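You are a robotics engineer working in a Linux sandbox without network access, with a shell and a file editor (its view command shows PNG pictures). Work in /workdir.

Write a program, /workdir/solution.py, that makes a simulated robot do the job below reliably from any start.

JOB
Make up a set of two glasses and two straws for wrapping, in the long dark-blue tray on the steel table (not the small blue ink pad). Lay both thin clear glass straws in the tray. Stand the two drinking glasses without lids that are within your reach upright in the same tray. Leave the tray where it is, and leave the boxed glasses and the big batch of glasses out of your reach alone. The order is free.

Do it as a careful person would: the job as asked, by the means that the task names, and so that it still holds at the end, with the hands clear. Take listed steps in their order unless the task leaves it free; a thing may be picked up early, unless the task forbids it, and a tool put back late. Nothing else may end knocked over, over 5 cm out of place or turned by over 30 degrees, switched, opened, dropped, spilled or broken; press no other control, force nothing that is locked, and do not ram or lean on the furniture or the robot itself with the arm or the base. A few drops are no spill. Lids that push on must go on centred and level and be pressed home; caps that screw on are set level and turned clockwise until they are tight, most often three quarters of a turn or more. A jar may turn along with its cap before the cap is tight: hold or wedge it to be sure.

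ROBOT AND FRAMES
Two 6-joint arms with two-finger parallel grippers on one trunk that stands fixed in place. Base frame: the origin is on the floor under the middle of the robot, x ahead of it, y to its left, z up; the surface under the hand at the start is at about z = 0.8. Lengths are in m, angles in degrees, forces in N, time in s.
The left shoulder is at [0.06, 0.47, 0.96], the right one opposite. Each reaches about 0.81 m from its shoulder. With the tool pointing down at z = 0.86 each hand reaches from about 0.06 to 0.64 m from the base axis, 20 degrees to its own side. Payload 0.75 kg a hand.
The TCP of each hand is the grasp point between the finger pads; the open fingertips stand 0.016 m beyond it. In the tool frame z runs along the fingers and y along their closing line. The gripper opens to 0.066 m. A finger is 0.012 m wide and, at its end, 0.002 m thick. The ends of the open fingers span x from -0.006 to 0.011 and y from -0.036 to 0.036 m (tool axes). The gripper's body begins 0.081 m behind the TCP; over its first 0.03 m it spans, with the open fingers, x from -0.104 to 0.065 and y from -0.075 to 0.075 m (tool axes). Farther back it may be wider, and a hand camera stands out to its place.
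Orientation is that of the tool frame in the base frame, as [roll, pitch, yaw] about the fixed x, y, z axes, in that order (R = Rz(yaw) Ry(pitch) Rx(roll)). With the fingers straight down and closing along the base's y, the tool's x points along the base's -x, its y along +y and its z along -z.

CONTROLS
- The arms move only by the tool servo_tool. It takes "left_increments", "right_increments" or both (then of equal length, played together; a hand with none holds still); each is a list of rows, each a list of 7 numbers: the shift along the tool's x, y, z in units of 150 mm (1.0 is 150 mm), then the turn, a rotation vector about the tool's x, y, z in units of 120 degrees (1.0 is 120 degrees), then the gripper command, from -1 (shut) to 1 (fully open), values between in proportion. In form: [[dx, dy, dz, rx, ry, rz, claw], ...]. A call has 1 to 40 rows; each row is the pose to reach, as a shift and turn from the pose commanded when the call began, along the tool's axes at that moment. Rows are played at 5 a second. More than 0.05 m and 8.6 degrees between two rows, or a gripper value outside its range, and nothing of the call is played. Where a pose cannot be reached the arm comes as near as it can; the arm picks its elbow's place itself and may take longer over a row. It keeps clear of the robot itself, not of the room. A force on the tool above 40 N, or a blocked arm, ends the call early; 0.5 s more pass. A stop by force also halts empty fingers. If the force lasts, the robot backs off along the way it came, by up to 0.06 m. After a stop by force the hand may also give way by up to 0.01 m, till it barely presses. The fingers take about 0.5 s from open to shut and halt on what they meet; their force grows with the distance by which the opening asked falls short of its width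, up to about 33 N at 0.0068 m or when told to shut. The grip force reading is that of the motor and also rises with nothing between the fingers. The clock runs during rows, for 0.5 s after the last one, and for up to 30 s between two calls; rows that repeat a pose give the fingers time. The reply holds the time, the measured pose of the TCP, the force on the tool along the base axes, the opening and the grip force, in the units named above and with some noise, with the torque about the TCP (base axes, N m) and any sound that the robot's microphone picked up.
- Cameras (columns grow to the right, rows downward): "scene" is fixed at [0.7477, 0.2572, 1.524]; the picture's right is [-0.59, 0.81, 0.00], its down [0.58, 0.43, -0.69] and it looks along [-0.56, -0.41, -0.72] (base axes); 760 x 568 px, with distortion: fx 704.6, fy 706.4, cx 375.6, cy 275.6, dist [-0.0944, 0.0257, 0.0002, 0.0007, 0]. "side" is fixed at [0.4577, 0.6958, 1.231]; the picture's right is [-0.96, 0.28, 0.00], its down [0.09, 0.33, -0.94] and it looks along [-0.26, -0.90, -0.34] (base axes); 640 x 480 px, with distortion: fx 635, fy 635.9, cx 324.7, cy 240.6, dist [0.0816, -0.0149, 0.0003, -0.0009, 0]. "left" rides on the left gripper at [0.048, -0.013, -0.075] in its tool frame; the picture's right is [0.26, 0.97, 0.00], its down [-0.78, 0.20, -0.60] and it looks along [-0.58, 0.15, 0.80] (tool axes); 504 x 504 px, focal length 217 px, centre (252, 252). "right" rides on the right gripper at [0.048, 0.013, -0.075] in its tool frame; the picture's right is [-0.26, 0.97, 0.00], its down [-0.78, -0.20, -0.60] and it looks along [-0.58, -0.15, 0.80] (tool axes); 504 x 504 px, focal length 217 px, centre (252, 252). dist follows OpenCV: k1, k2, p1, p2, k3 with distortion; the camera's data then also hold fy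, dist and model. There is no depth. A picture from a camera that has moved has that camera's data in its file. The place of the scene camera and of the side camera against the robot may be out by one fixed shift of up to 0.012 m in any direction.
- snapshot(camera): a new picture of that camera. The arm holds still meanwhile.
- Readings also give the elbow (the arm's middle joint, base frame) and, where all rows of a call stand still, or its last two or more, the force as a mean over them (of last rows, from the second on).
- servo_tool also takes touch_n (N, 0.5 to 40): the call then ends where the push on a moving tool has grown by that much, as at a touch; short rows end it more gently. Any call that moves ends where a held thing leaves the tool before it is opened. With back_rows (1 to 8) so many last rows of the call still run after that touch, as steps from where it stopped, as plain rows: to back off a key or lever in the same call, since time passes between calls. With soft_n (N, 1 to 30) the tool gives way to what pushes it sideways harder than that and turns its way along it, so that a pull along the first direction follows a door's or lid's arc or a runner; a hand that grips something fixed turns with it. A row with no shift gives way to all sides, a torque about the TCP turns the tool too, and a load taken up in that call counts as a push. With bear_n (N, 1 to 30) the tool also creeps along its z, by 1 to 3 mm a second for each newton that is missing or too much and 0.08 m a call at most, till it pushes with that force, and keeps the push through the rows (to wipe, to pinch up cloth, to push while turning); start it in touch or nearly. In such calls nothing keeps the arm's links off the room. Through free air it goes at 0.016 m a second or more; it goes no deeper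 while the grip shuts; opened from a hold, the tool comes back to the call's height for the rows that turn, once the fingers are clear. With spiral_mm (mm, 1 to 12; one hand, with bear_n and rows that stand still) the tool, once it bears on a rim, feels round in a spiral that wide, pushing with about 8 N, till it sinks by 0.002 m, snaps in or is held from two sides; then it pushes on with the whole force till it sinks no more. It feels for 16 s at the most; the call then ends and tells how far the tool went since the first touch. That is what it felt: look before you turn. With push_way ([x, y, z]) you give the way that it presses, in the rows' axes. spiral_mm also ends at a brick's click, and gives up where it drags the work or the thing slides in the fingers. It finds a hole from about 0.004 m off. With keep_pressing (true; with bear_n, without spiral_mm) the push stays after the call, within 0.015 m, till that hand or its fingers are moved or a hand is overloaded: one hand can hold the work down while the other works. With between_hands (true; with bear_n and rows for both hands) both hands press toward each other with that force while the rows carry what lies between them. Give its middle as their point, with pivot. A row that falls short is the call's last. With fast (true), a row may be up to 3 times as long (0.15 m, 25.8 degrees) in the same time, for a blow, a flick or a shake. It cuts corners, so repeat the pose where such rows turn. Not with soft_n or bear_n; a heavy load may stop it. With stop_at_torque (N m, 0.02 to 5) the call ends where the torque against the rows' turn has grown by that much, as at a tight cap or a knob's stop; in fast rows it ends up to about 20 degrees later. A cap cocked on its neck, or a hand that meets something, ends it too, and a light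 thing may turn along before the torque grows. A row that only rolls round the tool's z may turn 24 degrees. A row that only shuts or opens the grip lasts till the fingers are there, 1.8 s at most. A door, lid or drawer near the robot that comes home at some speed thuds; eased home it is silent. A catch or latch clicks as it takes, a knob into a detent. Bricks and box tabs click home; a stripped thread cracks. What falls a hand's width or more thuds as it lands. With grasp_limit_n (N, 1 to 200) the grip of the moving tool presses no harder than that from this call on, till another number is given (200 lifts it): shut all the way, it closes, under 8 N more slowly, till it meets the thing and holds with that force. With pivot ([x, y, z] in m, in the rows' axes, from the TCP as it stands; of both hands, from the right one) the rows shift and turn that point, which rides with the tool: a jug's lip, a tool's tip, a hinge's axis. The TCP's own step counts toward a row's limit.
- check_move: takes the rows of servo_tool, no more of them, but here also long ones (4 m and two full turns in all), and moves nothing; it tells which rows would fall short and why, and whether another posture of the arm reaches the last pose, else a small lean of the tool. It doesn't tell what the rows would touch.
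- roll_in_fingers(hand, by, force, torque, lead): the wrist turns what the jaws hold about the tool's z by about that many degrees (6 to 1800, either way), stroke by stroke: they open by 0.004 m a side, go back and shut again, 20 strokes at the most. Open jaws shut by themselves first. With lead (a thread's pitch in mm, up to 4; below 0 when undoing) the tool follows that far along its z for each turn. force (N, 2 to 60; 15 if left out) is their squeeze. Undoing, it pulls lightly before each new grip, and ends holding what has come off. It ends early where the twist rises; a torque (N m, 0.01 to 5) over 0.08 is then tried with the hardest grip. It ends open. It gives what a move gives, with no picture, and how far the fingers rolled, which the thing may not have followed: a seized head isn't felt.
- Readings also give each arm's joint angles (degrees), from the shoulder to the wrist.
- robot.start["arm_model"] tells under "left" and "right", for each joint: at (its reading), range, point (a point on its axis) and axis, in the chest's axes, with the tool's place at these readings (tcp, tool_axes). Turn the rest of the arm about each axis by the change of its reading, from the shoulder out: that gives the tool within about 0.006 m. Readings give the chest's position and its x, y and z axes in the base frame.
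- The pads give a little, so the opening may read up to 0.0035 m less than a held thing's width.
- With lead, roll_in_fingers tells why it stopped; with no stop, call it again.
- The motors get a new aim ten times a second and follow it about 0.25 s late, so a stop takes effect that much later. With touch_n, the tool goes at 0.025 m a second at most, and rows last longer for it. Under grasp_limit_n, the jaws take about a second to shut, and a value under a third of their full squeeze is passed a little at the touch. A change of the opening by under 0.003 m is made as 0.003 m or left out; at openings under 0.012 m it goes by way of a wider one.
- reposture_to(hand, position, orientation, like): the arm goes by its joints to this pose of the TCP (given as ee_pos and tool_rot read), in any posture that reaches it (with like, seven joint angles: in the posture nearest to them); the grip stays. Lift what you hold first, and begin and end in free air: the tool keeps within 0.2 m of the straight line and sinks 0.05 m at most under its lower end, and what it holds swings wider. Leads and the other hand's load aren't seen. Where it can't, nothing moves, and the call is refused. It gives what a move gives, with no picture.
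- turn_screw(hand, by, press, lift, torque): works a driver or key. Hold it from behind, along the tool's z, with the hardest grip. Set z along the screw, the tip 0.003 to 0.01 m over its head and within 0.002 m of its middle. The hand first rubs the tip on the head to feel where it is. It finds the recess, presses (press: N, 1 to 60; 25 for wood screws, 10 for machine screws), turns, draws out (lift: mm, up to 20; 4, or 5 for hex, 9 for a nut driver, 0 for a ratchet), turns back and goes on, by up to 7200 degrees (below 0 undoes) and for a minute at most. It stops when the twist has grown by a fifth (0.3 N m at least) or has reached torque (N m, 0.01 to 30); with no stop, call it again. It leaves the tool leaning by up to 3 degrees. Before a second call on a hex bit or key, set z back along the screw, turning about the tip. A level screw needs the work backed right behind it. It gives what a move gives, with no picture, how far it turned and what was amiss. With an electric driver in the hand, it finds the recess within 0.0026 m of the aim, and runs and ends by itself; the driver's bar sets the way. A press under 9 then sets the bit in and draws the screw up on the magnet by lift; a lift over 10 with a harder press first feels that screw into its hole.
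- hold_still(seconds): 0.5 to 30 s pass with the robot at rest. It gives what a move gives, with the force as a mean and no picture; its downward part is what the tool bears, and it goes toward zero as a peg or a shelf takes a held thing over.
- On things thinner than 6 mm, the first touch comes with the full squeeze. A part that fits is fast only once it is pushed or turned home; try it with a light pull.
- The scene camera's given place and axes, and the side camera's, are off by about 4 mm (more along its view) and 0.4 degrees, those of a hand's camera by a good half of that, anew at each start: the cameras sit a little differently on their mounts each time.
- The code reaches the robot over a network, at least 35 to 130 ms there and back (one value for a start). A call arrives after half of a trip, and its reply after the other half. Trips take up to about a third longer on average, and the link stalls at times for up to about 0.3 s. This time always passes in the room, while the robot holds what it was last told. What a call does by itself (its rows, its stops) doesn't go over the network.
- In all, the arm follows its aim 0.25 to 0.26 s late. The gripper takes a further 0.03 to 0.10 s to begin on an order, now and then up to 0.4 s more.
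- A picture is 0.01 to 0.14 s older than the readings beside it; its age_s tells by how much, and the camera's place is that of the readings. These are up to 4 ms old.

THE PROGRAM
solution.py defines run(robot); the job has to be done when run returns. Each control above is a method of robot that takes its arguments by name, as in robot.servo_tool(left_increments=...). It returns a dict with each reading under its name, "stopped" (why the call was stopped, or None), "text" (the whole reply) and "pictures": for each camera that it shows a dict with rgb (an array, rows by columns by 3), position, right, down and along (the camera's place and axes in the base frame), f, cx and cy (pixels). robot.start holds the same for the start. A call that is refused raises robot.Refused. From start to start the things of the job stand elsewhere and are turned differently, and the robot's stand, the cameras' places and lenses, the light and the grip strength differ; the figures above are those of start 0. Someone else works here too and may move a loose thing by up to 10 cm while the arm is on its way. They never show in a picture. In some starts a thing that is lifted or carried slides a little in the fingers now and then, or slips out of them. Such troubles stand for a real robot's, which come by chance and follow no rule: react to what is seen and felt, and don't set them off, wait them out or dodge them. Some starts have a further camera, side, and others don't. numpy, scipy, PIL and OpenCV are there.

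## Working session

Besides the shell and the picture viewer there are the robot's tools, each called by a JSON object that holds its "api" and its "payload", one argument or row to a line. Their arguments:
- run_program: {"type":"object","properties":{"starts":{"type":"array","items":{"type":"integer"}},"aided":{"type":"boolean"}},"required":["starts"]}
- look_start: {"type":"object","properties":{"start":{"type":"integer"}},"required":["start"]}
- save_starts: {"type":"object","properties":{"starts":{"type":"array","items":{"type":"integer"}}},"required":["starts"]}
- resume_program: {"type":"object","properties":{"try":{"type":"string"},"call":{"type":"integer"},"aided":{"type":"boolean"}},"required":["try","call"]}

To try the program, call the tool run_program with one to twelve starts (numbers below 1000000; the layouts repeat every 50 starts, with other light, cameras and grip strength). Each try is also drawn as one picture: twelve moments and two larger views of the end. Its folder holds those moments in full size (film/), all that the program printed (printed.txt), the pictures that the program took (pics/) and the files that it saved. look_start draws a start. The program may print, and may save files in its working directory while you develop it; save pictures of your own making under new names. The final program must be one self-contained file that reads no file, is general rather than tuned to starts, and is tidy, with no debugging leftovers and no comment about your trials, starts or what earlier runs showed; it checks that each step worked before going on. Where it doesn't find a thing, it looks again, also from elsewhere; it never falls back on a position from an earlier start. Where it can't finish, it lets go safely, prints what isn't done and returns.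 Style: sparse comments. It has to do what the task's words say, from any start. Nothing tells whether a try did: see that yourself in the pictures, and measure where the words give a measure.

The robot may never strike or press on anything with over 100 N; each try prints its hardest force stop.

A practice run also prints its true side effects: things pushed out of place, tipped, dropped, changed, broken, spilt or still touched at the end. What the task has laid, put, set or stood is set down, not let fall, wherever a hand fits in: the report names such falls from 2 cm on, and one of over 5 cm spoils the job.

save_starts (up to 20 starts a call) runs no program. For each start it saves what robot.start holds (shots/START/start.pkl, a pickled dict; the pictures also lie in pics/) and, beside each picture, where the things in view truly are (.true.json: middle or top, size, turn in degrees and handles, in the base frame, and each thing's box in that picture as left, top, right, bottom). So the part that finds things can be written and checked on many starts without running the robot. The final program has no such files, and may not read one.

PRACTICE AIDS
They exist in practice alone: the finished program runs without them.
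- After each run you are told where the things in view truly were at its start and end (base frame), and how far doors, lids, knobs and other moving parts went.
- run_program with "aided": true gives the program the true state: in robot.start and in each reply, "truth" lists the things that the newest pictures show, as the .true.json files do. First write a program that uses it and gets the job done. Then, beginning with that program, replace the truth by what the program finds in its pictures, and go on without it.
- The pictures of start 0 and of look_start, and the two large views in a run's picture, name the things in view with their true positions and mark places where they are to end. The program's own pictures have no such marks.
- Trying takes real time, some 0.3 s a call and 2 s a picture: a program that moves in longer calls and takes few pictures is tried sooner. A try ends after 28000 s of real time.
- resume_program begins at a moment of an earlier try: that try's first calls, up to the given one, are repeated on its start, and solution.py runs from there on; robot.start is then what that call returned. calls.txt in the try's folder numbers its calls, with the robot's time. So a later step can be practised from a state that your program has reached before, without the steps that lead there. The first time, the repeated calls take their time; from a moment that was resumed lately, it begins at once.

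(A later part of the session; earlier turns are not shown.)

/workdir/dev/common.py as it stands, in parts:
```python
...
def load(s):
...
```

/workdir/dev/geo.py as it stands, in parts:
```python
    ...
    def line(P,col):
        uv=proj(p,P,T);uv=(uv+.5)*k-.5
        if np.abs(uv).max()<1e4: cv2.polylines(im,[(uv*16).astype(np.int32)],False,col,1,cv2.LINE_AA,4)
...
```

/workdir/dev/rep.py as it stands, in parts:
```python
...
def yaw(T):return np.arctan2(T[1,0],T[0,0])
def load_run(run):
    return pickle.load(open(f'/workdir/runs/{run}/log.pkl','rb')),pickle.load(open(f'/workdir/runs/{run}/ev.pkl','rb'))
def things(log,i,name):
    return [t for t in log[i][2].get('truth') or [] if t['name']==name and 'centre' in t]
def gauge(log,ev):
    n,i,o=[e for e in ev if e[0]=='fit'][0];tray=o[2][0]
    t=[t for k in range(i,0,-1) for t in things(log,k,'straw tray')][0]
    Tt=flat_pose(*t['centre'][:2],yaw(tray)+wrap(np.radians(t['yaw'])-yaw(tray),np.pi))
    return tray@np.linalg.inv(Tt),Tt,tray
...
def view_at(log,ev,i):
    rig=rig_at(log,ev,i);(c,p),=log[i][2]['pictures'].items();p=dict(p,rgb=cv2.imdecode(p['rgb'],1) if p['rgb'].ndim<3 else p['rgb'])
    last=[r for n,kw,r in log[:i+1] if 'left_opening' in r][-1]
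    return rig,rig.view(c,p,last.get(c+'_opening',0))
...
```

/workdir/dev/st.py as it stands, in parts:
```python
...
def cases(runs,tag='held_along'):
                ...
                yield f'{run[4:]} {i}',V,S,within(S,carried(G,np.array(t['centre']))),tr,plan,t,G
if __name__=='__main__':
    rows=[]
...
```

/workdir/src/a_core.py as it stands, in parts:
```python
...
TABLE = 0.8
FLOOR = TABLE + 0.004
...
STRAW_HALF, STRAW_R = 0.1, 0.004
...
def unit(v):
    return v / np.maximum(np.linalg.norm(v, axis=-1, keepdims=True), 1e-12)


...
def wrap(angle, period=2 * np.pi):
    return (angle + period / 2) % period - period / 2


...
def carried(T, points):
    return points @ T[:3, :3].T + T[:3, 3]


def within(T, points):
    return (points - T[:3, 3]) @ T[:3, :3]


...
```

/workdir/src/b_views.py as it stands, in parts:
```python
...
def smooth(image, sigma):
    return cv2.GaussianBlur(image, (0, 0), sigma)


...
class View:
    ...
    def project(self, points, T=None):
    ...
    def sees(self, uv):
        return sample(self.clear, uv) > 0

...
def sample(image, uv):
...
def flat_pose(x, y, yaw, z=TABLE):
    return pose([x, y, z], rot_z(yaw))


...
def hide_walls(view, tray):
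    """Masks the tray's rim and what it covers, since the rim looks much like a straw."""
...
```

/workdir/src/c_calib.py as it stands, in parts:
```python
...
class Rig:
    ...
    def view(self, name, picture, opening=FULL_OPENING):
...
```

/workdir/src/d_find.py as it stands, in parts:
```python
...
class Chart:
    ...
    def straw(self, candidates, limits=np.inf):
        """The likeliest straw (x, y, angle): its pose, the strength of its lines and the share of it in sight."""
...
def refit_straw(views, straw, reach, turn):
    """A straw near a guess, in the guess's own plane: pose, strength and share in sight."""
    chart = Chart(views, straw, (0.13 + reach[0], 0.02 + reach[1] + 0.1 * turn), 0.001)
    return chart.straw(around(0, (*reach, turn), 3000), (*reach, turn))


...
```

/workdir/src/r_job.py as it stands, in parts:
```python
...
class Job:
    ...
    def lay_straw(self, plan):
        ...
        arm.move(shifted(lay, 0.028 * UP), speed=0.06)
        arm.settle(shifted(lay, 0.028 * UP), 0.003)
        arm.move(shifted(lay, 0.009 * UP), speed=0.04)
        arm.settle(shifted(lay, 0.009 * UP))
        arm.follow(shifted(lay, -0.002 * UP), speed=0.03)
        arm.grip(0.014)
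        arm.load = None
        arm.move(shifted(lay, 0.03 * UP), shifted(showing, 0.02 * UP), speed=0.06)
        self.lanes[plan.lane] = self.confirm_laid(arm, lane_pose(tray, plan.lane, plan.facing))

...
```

View /workdir/dev/sheet.jpg

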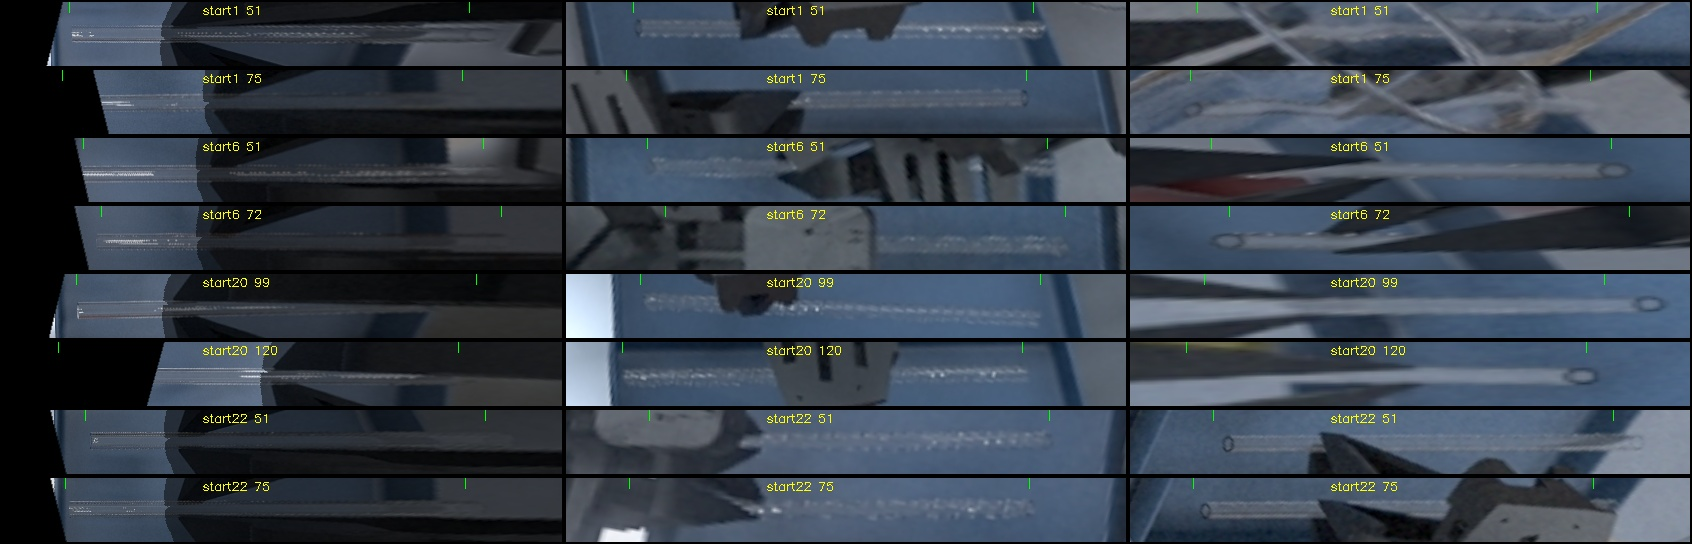

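View /workdir/start0/pics/000_scene.png

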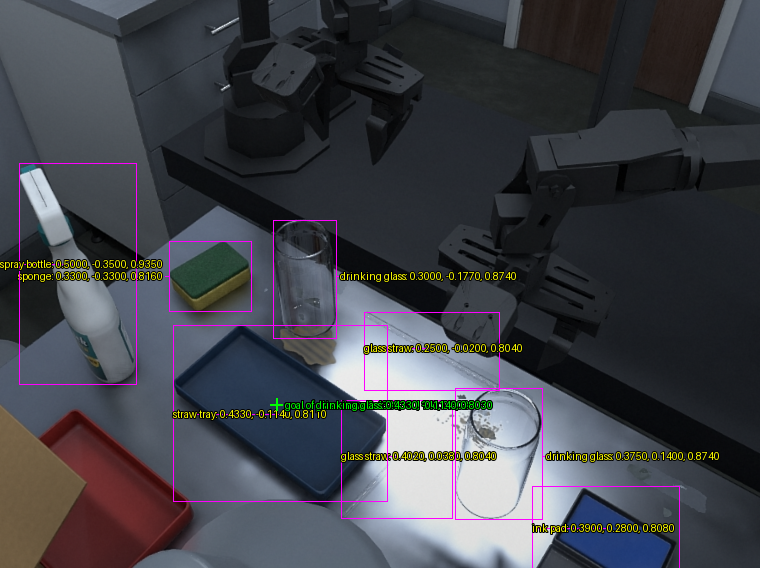

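```bash
cd /workdir/dev && cat > ends.py <<'EOF'
from st import *
ALONG=np.arange(-0.145,0.145,0.001)
def straw_trace(view, straw):
    across = np.arange(-0.015, 0.0151, 0.0005)
    side = unit(np.cross(straw[:3, 0], view.eye - straw[:3, 3]))
    uv = view.project(carried(straw, np.outer(ALONG, [1, 0, 0])) + across[:, None, None] * side)
    red = np.log(sample(view.rgb[...,0], uv) + 10)
    floor = (sample(view.tray_colour.astype(np.float32), uv) > 0.5) & view.sees(uv)
    best=None
    for shift in range(0,17,2):
        left, band, right = red[shift:shift+9], red[shift+11:shift+34], red[shift+36:shift+45]
        known = floor[shift:shift+9].mean(0)*floor[shift+36:shift+45].mean(0)>.8
        known &= view.sees(uv)[shift:shift+45].all(0)
        ramp=np.linspace(0.2,0.8,len(band))[:,None]
        base=left.mean(0)*(1-ramp)+right.mean(0)*ramp
        e=np.abs(band-base).mean(0)-np.maximum(left.std(0),right.std(0))
        tot=e[known].sum()
        if best is None or tot>best[0]:best=tot,e,known,shift
    return best[1:]
if __name__=='__main__':
    rows=[]
    for name,V,S,true,tr,plan,t,G in cases(sys.argv[1:]):
        row=[]
        for v in V[:2]:
            e,known,shift=straw_trace(v,S)
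            im=np.zeros((90,len(ALONG)*3,3),np.uint8);im[70]=60
            for k,(x,kn) in enumerate(zip(e,known)):cv2.line(im,(3*k,70),(3*k,int(70-x*250)),(255,255,255) if kn else (0,0,110),2)
            for en in(-.1,.1):x=int((true[0]+en+.145)*3000);cv2.line(im,(x,0),(x,90),(0,255,0))
            cv2.putText(im,f'{name} {shift}',(330,12),0,.4,(0,255,255),1);row.append(im)
        rows.append(np.hstack(row))
    cv2.imwrite('sheet.jpg',np.vstack(rows),[1,90])
EOF
python ends.py 011_start1 011_start6 011_start20 011_start22
```

```text
(no output)
```

View /workdir/dev/sheet.jpg

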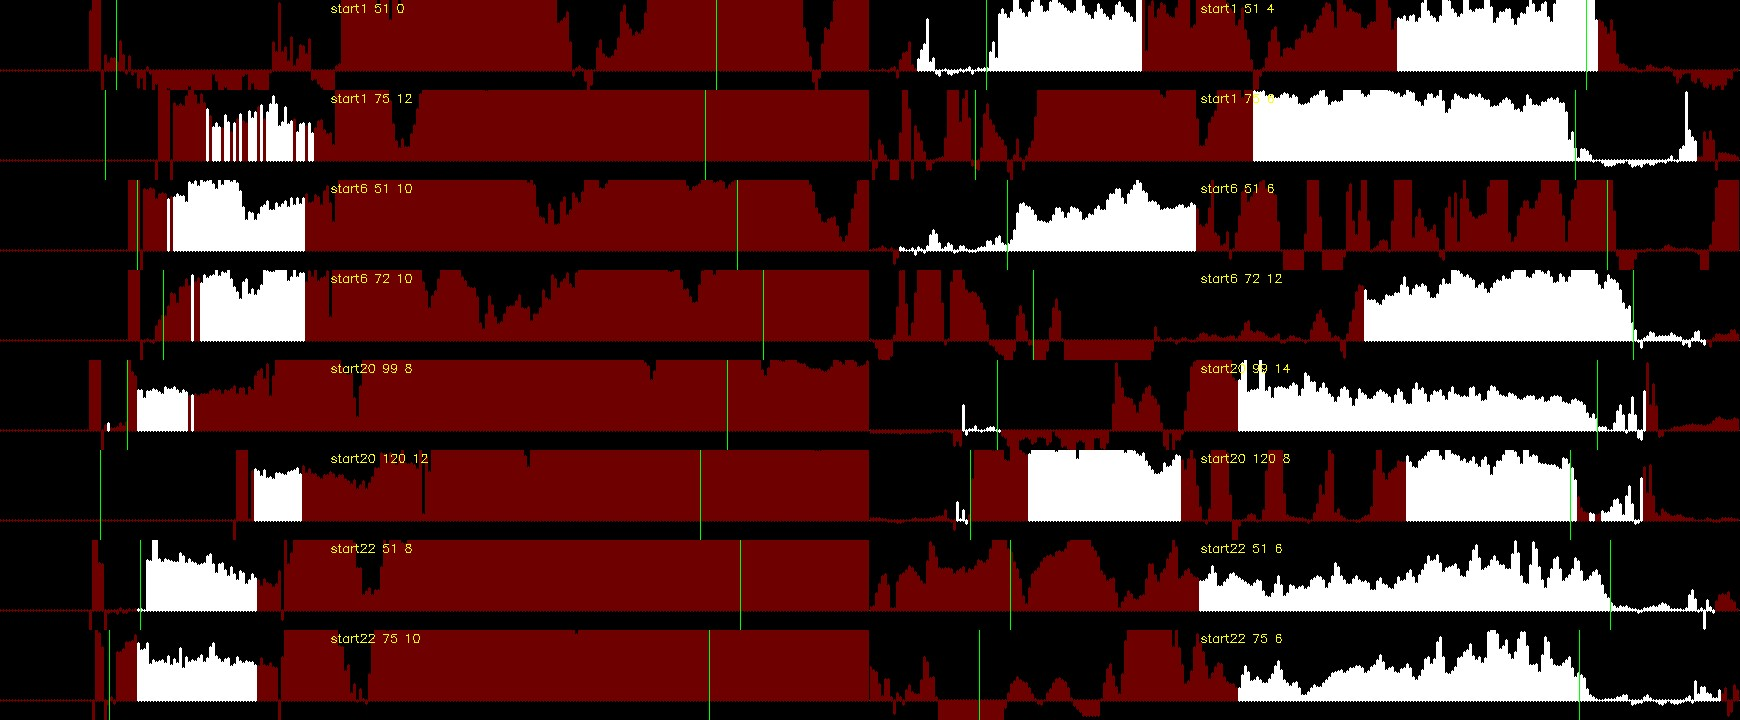

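```bash
cd /workdir/dev && cat > ends.py <<'EOF'
from st import *
MARKS=np.arange(-0.15,0.15,0.001)
def straw_trace(view, straw):
    """Along a straw over the tray: how much paler than the floor a narrow band is, and where that can be told."""
    across = np.arange(-0.014, 0.0141, 0.0005)
    side = unit(np.cross(straw[:3, 0], view.eye - straw[:3, 3]))
    uv = view.project(carried(straw, np.outer(MARKS, [1, 0, 0])) + across[:, None, None] * side)
    red = smooth(np.log(sample(view.rgb[..., 0], uv) + 10), 1.0)
    pale = cv2.blur(cv2.morphologyEx(red, cv2.MORPH_TOPHAT, np.ones((23, 1))), (1, 15))[16:-16].max(0)
    floor = (sample(view.blue, uv) > 0.2) & view.sees(uv)
    return pale, (np.minimum(floor[4:14].mean(0), floor[-14:-4].mean(0)) > 0.3)
def straw_shift(views, straw):
    shifts=np.arange(-.04,.04,.001);on=np.abs(MARKS-shifts[:,None])<STRAW_HALF
    score=-(shifts/.012)**2*.5
    for view in views:
        pale,known=straw_trace(view,straw)
        mid=known&(np.abs(MARKS)<.085)
        level=np.clip(np.median(pale[mid]),.12,.3) if mid.any() else .2
        score=score+on@(known*np.clip(4*(pale/level-.55),-1,1))
    return shifts[score.argmax()]
if __name__=='__main__':
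    rows=[]
    for name,V,S,true,tr,plan,t,G in cases(sys.argv[1:]):
        row=[];print(name,true[0]*1000,[round(straw_shift(vv,S)*1000) for vv in(V[:1],V[1:2],V[:2])])
        for v in V[:2]:
            e,known=straw_trace(v,S)
            im=np.zeros((90,len(MARKS)*3,3),np.uint8);im[80]=60
            for k,(x,kn) in enumerate(zip(e,known)):cv2.line(im,(3*k,80),(3*k,int(80-x*200)),(255,255,255) if kn else (0,0,110),2)
            for en in(-.1,.1):x=int((true[0]+en+.15)*3000);cv2.line(im,(x,0),(x,90),(0,255,0))
            cv2.putText(im,f'{name}',(330,12),0,.4,(0,255,255),1);row.append(im)
        rows.append(np.hstack(row))
    cv2.imwrite('sheet.jpg',np.vstack(rows),[1,90])
EOF
python ends.py 011_start1 011_start6 011_start20 011_start22
```

```text
start1 51 -6.1043833267850784 [-6, -1, -2]
start1 75 -9.820919729608155 [0, -11, -11]
start6 51 0.9368070437810488 [0, 5, 3]
start6 72 9.559327191722984 [11, 9, 10]
start20 99 -2.6086824002922357 [-3, -1, -2]
start20 120 -11.554982080109983 [0, -10, -10]
start22 51 1.9809578718863732 [3, 0, 2]
start22 75 -8.461130545996777 [-6, -6, -6]
```

View /workdir/dev/sheet.jpg

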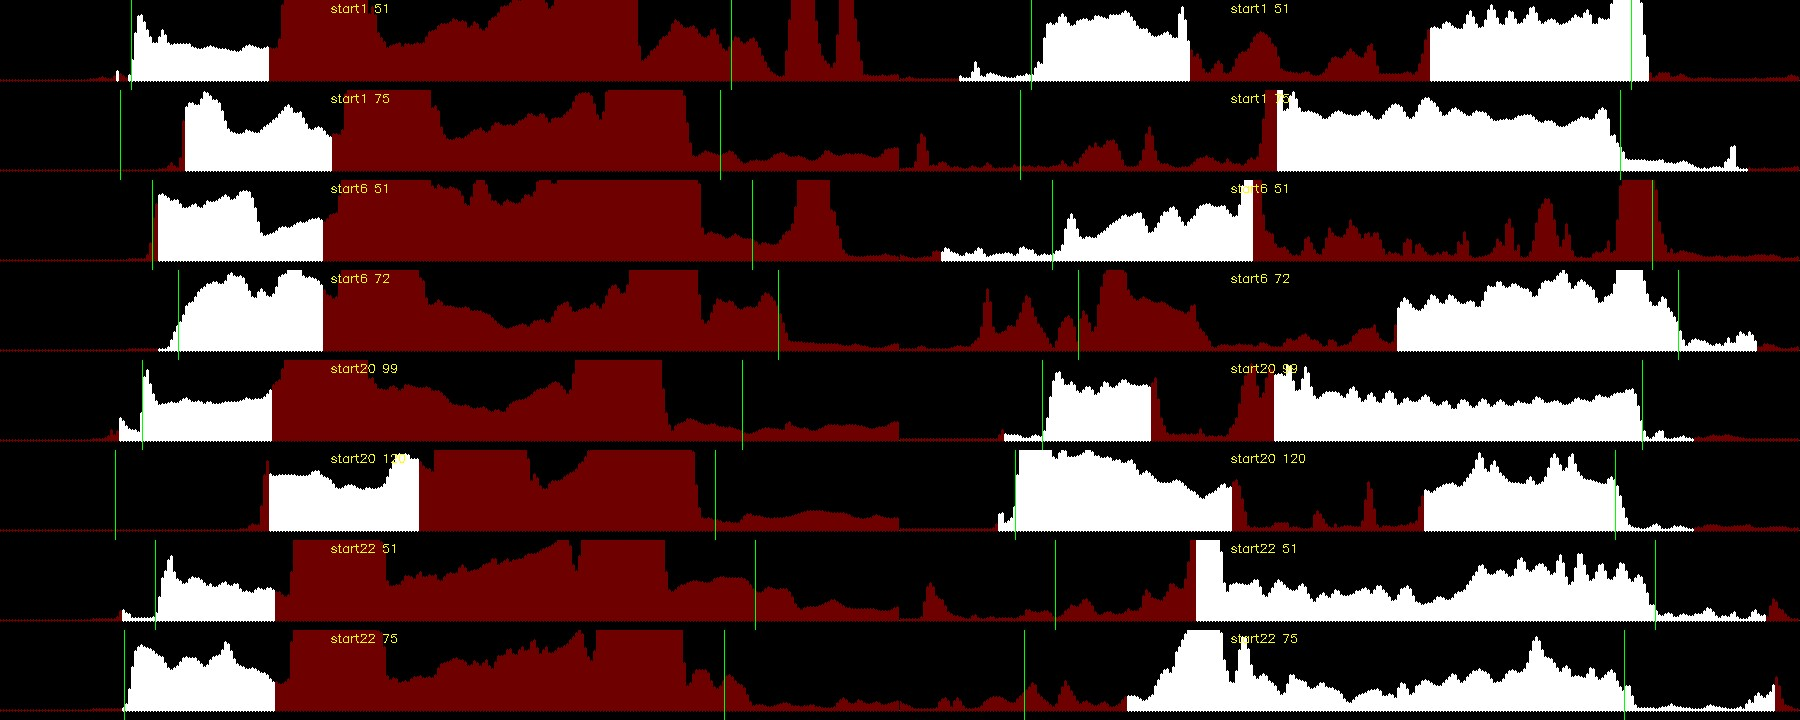

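```bash
cd /workdir/dev && cat > laid.py <<'EOF'
from st import *
rows=[]
for name,V,S,true,tr,plan,t,G in cases(sys.argv[1:],'confirm_laid'):
    row=[]
    for v in V[:2]:
        x,y=np.meshgrid(np.arange(-.13,.13,.0006),np.arange(-.07,.07,.0006))
        P=carried(tr,np.dstack([x,y,0*x+FLOOR+STRAW_R-TABLE]));uv=v.project(P);hide_walls(v,tr)
        im=(255*(sample(v.rgb,uv)[...,::-1]/255)**.7*(.7+.3*v.sees(uv))[...,None]).astype(np.uint8).copy()
        c=within(tr,carried(G,np.array(t['centre'])));cv2.circle(im,(int((c[0]+.13)/.0006),int((c[1]+.07)/.0006)),2,(0,255,0))
        cv2.putText(im,name,(150,120),0,.4,(0,255,255),1);row.append(im)
        T,s,sh=refit_straw([v],S,(.02,.02),.12);print(name,v.name,'true',c[:2]*1000,'fit',within(tr,T[:3,3])[:2]*1000,round(s,2),round(sh,2))
    rows.append(np.hstack(row))
if len(rows)%2:rows.append(rows[0]*0)
cv2.imwrite('sheet.jpg',np.vstack([np.hstack(rows[i:i+2]) for i in range(0,len(rows),2)]),[1,90])
EOF
python laid.py 011_start1 011_start6 011_start20 011_start22
```

```text
start1 62 right true [ -3. -43.] fit [ -6.5 -47.2] 0.47 0.33
start1 62 scene true [ -3. -43.] fit [  5.5 -41. ] 0.44 0.72
start1 85 left true [10. 31.] fit [-2.5 30. ] 0.15 0.33
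start1 85 scene true [10. 31.] fit [15.1 29.8] 0.35 0.66
start6 59 left true [ -0.1 -46.7] fit [ -2.5 -48.7] 0.27 0.33
start6 59 scene true [ -0.1 -46.7] fit [-19.9 -43.4] 0.32 0.62
start6 81 left true [-11.6  43.7] fit [-5.5 43.5] 0.27 0.31
start6 81 scene true [-11.6  43.7] fit [-20.   42.4] 0.22 0.61
start20 107 right true [ -4.2 -47.8] fit [ -9.6 -46.8] 0.37 0.38
start20 107 scene true [ -4.2 -47.8] fit [  1.5 -45. ] 0.99 0.0
start20 129 right true [-13.   40.8] fit [-1.5 39.7] 0.41 0.37
start20 129 scene true [-13.   40.8] fit [-3.9 40.7] 0.21 0.66
start22 63 left true [ -1. -42.] fit [  1.4 -44.4] 0.36 0.31
start22 63 scene true [ -1. -42.] fit [ 16.9 -40. ] 0.32 0.6
start22 83 left true [ 7. 47.] fit [ 6.5 44.7] 0.39 0.33
start22 83 scene true [ 7. 47.] fit [ 9.  42.5] 0.35 0.63
```

View /workdir/dev/sheet.jpg

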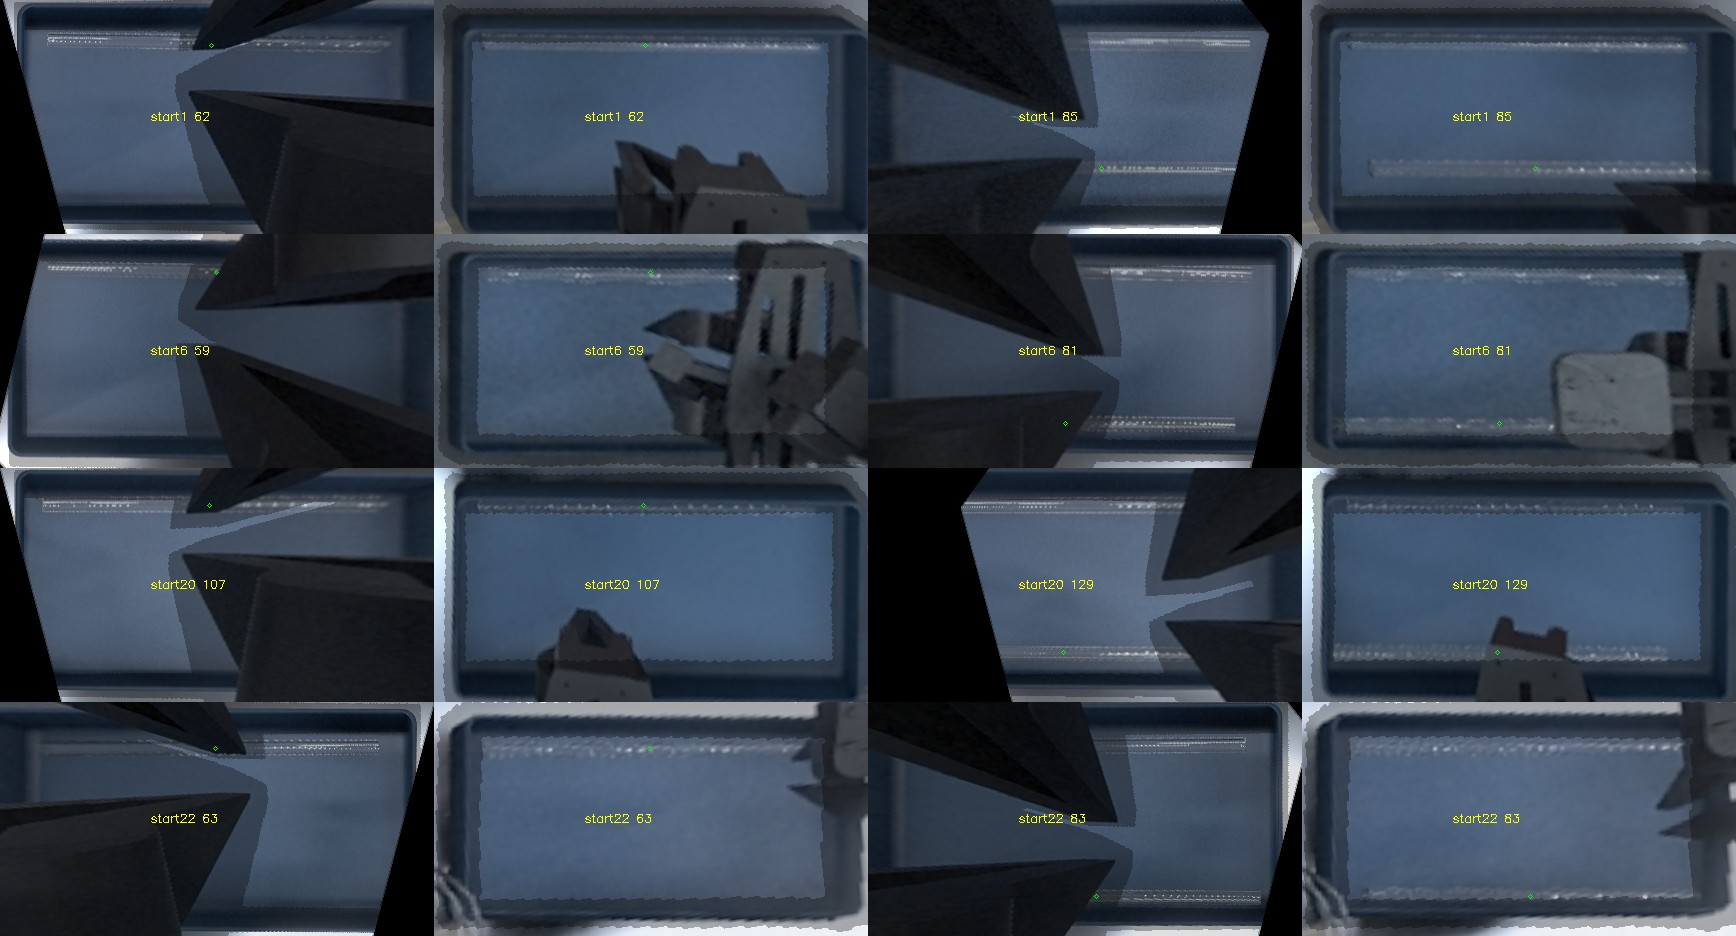

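```bash
cd /workdir/dev && cat > laid.py <<'EOF'
from st import *
rows=[]
x,y=np.meshgrid(np.arange(-.13,.13,.001),np.arange(-.07,.07,.001))
def maps(V,tr):
    P=carried(tr,np.dstack([x,y,0*x+FLOOR+STRAW_R-TABLE]));A=B=W=0
    for v in V:
        uv=v.project(P);blue=sample(v.blue,uv);red=smooth(np.log(sample(v.rgb[...,0],uv)+10),.7);k=np.ones((15,1),np.uint8)
        fl=cv2.morphologyEx((blue>.2).astype(np.uint8),cv2.MORPH_CLOSE,k)*v.sees(uv)
        A=A+fl*np.minimum(cv2.morphologyEx(red,cv2.MORPH_TOPHAT,k),.3);B=B+fl*np.minimum(cv2.morphologyEx(smooth(blue,.7),cv2.MORPH_BLACKHAT,k),.3);W=W+fl
    return [np.dstack([(W<.5)*90]+[np.clip(M/(W+.1)*g,0,255)]*2).astype(np.uint8) for M,g in((A,850),(B,1200))]
for name,V,S,true,tr,plan,t,G in cases(sys.argv[1:],'confirm_laid'):
    rows.append(np.hstack(maps(V[:1],tr)+maps(V[1:2],tr)))
fin=[]
for run in sys.argv[1:]:
    log,ev=load_run(run);G,Tt,tray=gauge(log,ev);idx=[i for i,(n,kw,r) in enumerate(log) if n=='snapshot'][-18:]
    V=[view_at(log,ev,i)[1] for i in idx];t=things(log,idx[0],'straw tray')[0];tr=G@flat_pose(*t['centre'][:2],yaw(Tt)+wrap(np.radians(t['yaw'])-yaw(Tt),np.pi))
    print([v.name[0] for v in V]);a=maps([v for v in V if v.name!='side'],tr)+maps(V[:1],tr);fin+=[np.hstack(a[:2]),np.hstack(a[2:])]
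cv2.imwrite('sheet.jpg',np.hstack([np.vstack(rows),np.vstack(fin)]),[1,90])
EOF
python laid.py 011_start1 011_start6 011_start20 011_start22
```

```text
Traceback (most recent call last):
  File "/workdir/dev/laid.py", line 16, in <module>
    V=[view_at(log,ev,i)[1] for i in idx];t=things(log,idx[0],'straw tray')[0];tr=G@flat_pose(*t['centre'][:2],yaw(Tt)+wrap(np.radians(t['yaw'])-yaw(Tt),np.pi))
                                            ~~~~~~~~~~~~~~~~~~~~~~~~~~~~~~~^^^
IndexError: list index out of range
```

View /workdir/dev/sheet.jpg

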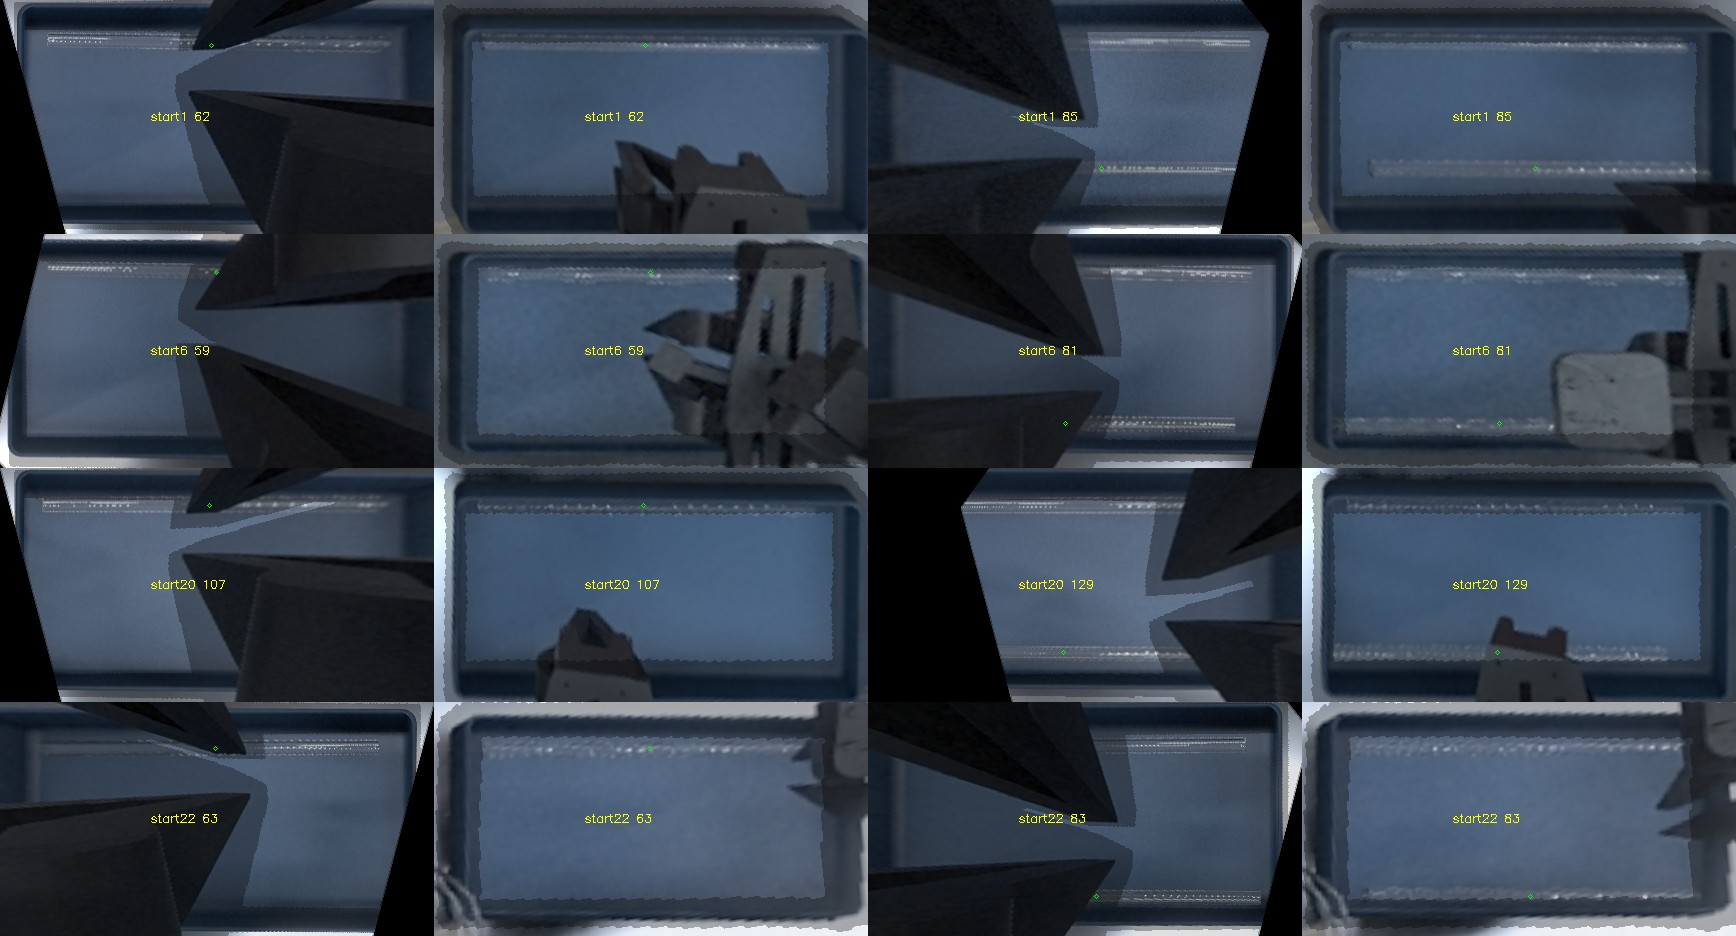

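```bash
cd /workdir/dev && cat >> rep.py <<'EOF'
def true_tray(log,ev,i):
    G,Tt,tray=gauge(log,ev);t=[t for k in range(i,0,-1) for t in things(log,k,'straw tray')][0]
    return G@flat_pose(*t['centre'][:2],yaw(Tt)+wrap(np.radians(t['yaw'])-yaw(Tt),np.pi))
EOF
sed -i "s/;t=things(log,idx\[0\],'straw tray')\[0\];tr=.*$/;tr=true_tray(log,ev,idx[-1])/" laid.py && python laid.py 011_start1 011_start6 011_start20 011_start22 && python -c "
import cv2;im=cv2.imread('sheet.jpg');print(im.shape)"
```

```text
['s', 's', 'l', 'l', 'l', 'l', 'l', 'l', 'l', 'l', 'r', 'r', 'r', 'r', 'r', 'r', 'r', 'r']
['s', 's', 'l', 'l', 'l', 'l', 'l', 'l', 'l', 'l', 'r', 'r', 'r', 'r', 'r', 'r', 'r', 'r']
['s', 'r', 'r', 's', 's', 'r', 's', 's', 'l', 'l', 'l', 'l', 'l', 'r', 'r', 'r', 'r', 'r']
['s', 's', 'l', 'l', 'l', 'l', 'l', 'l', 'l', 'l', 'r', 'r', 'r', 'r', 'r', 'r', 'r', 'r']
(1120, 1560, 3)
```

View /workdir/dev/sheet.jpg

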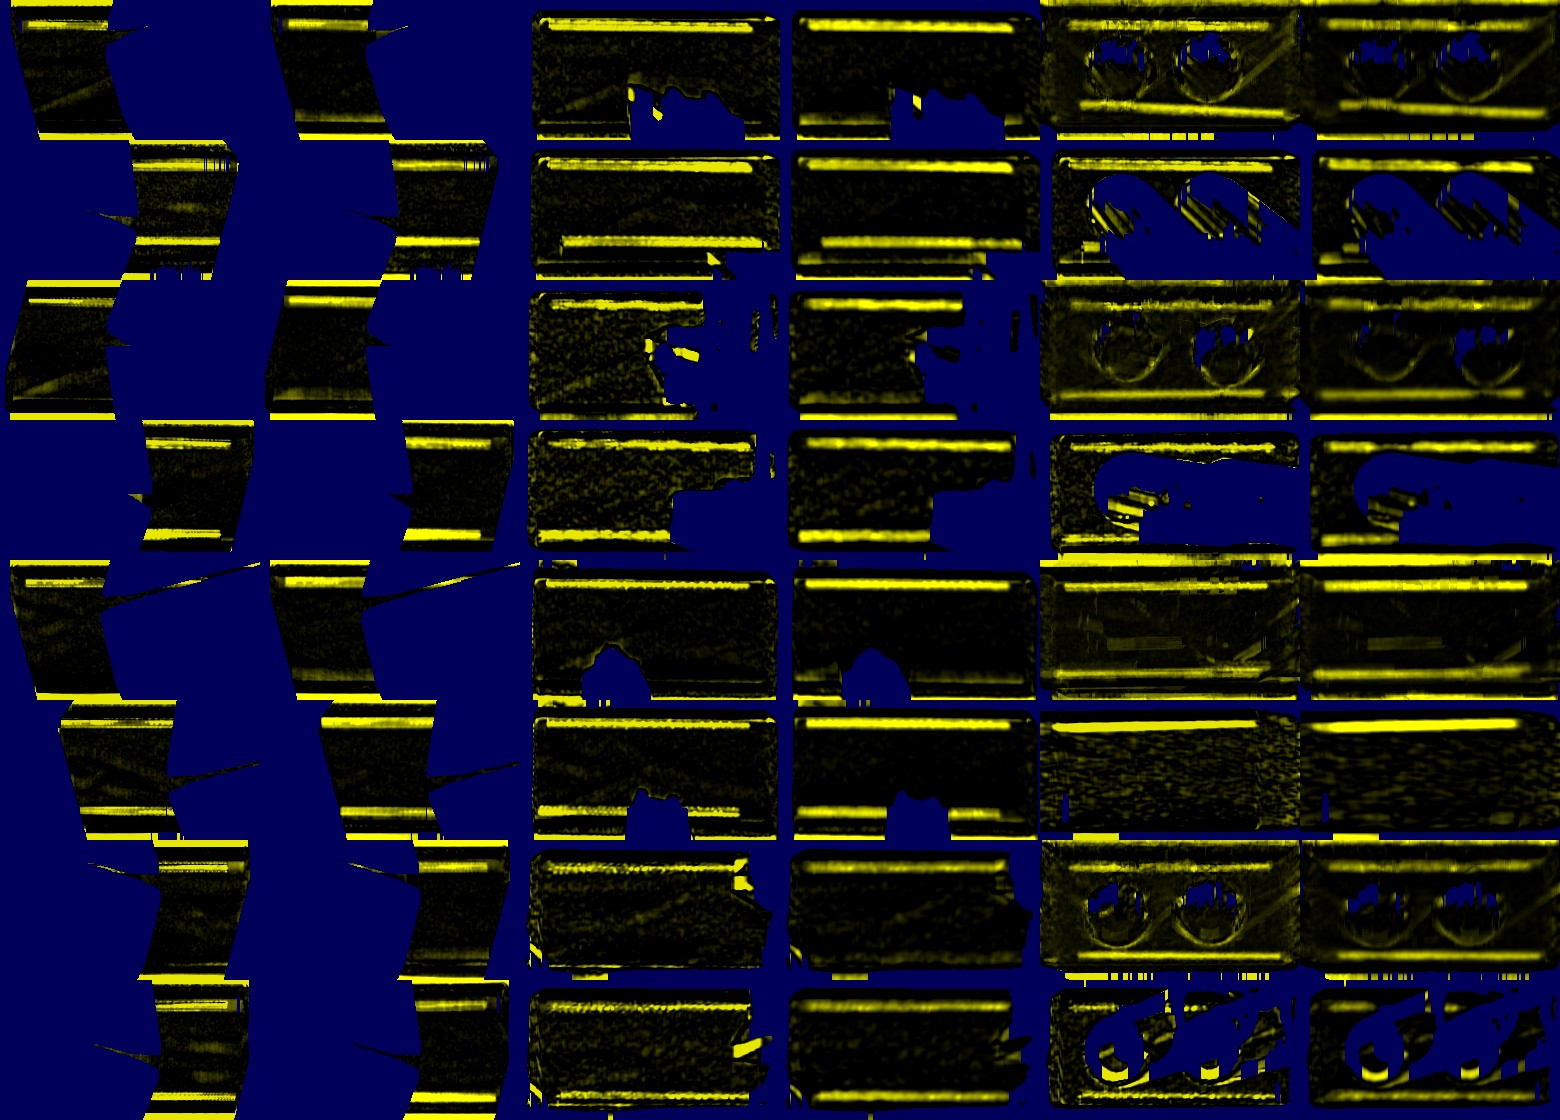

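```bash
cd /workdir/dev && python - <<'EOF'
from rep import *
log,ev=load_run('011_start1')
for i in range(74,88):
    n,kw,r=log[i];print(i,n,kw.get('tag'),list(r['pictures']),[(t['centre'],t['yaw']) for t in things(log,i,'glass straw')],r.get('left_opening'))
print(log[80][2]['text'][:900]);print(log[80][2].keys())
import glob
for f in glob.glob('../runs/0[01]*_*/log.pkl'):
    if f<'../runs/009':continue
    for i,(n,kw,r) in enumerate(pickle.load(open(f,'rb'))):
        if r.get('stopped'):print(f[8:19],i,n,r['stopped'][:200])
EOF
```

```text
74 snapshot confirm_straw ['left'] [([0.459, 0.042, 0.841], -89.0), ([0.513, 0.027, 0.808], 91.0)] None
75 snapshot xheld_along ['scene'] [([0.459, 0.042, 0.841], -90.0), ([0.513, 0.027, 0.808], 91.0)] None
76 snapshot xheld_along ['side'] [([0.459, 0.042, 0.841], -90.0), ([0.513, 0.027, 0.808], 91.0)] None
77 servo_tool xheld_along [] [([0.429, 0.041, 0.835], -90.0), ([0.513, 0.027, 0.808], 91.0)] 0.0068
78 servo_tool xheld_along [] [([0.429, 0.041, 0.811], -89.0), ([0.513, 0.027, 0.808], 91.0)] 0.0068
79 servo_tool xheld_along [] [([0.43, 0.038, 0.818], -90.0), ([0.513, 0.027, 0.808], 91.0)] 0.0068
80 servo_tool xheld_along [] [([0.43, 0.041, 0.815], -90.0), ([0.513, 0.027, 0.808], 91.0)] 0.0068
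81 servo_tool xheld_along [] [([0.43, 0.04, 0.809], -90.0), ([0.513, 0.027, 0.808], 91.0)] 0.0068
82 servo_tool xheld_along [] [([0.431, 0.039, 0.808], -90.0), ([0.514, 0.026, 0.808], 91.0)] 0.0133
83 servo_tool xheld_along [] [([0.439, 0.04, 0.808], -90.0), ([0.514, 0.026, 0.808], 91.0)] 0.0137
84 snapshot confirm_laid ['left'] [([0.439, 0.04, 0.808], -90.0), ([0.514, 0.026, 0.808], 91.0)] None
85 snapshot xconfirm_laid ['scene'] [([0.439, 0.04, 0.808], -90.0), ([0.514, 0.026, 0.808], 91.0)] None
86 snapshot xconfirm_laid ['side'] [([0.439, 0.04, 0.808], -90.0), ([0.514, 0.026, 0.808], 91.0)] None
87 servo_tool move_glass [] [([0.439, 0.04, 0.808], -90.0), ([0.514, 0.026, 0.808], 91.0)] 0.0137
clock: 140.6
left_ee_pos: [0.4349, 0.0562, 0.8278]
left_tool_rot: [-158.1, 8.8, 94.6]
left_ft_force: [-0.9, 1.3, -7.1]
left_ft_torque: [-0.31, -0.18, 0.11]
left_opening: 0.0068
left_gripper_force: 18.4
left_joint angles: [40.3, 60.3, 0.0, 38.5, 21.3, 91.2, -48.3]
left_elbow: [0.2809, 0.2819, 1.057]
right_ee_pos: [0.2352, -0.4076, 1.1009]
right_tool_rot: [176.1, 2.8, -143.8]
right_ft_force: [2.0, 0.2, -0.1]
right_ft_torque: [0.07, -0.1, -0.03]
right_opening: 0.0137
right_gripper_force: 0.1
right_joint angles: [14.6, -33.0, 0.0, 112.3, 4.7, 99.6, -20.9]
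right_elbow: [-0.05, -0.4992, 1.2441]
left joints allow a turn about the tool's z of: [120.0, -220.0]
chest position: [-0.0, -0.0, 0.9601]
chest axes: [[1.0, 0.0, 0.0], [0.0, 1.0, 0.0], [0.0, 0.0, 1.0]]
dict_keys(['stopped', 'text', 'clock', 'left_ee_pos', 'left_tool_rot', 'left_ft_force', 'left_ft_torque', 'left_opening', 'left_gripper_force', 'left_joint angles', 'left_elbow', 'right_ee_pos', 'right_tool_rot', 'right_ft_force', 'right_ft_torque', 'right_opening', 'right_gripper_force', 'right_joint angles', 'right_elbow', "left joints allow a turn about the tool's z of", 'chest position', 'chest axes', 'truth', 'pictures'])
011_start20 48 servo_tool stopped in row 8 (right hand): the held thing left the tool; the commanded pose is now the measured one
011_start20 147 servo_tool stopped in row 5 (left hand): the force on the tool passed its limit at 40 N (the readings are from after the stop); the commanded pose is now the measured one
009_start22 45 servo_tool stopped in row 6 (left hand): the held thing left the tool; the commanded pose is now the measured one
```

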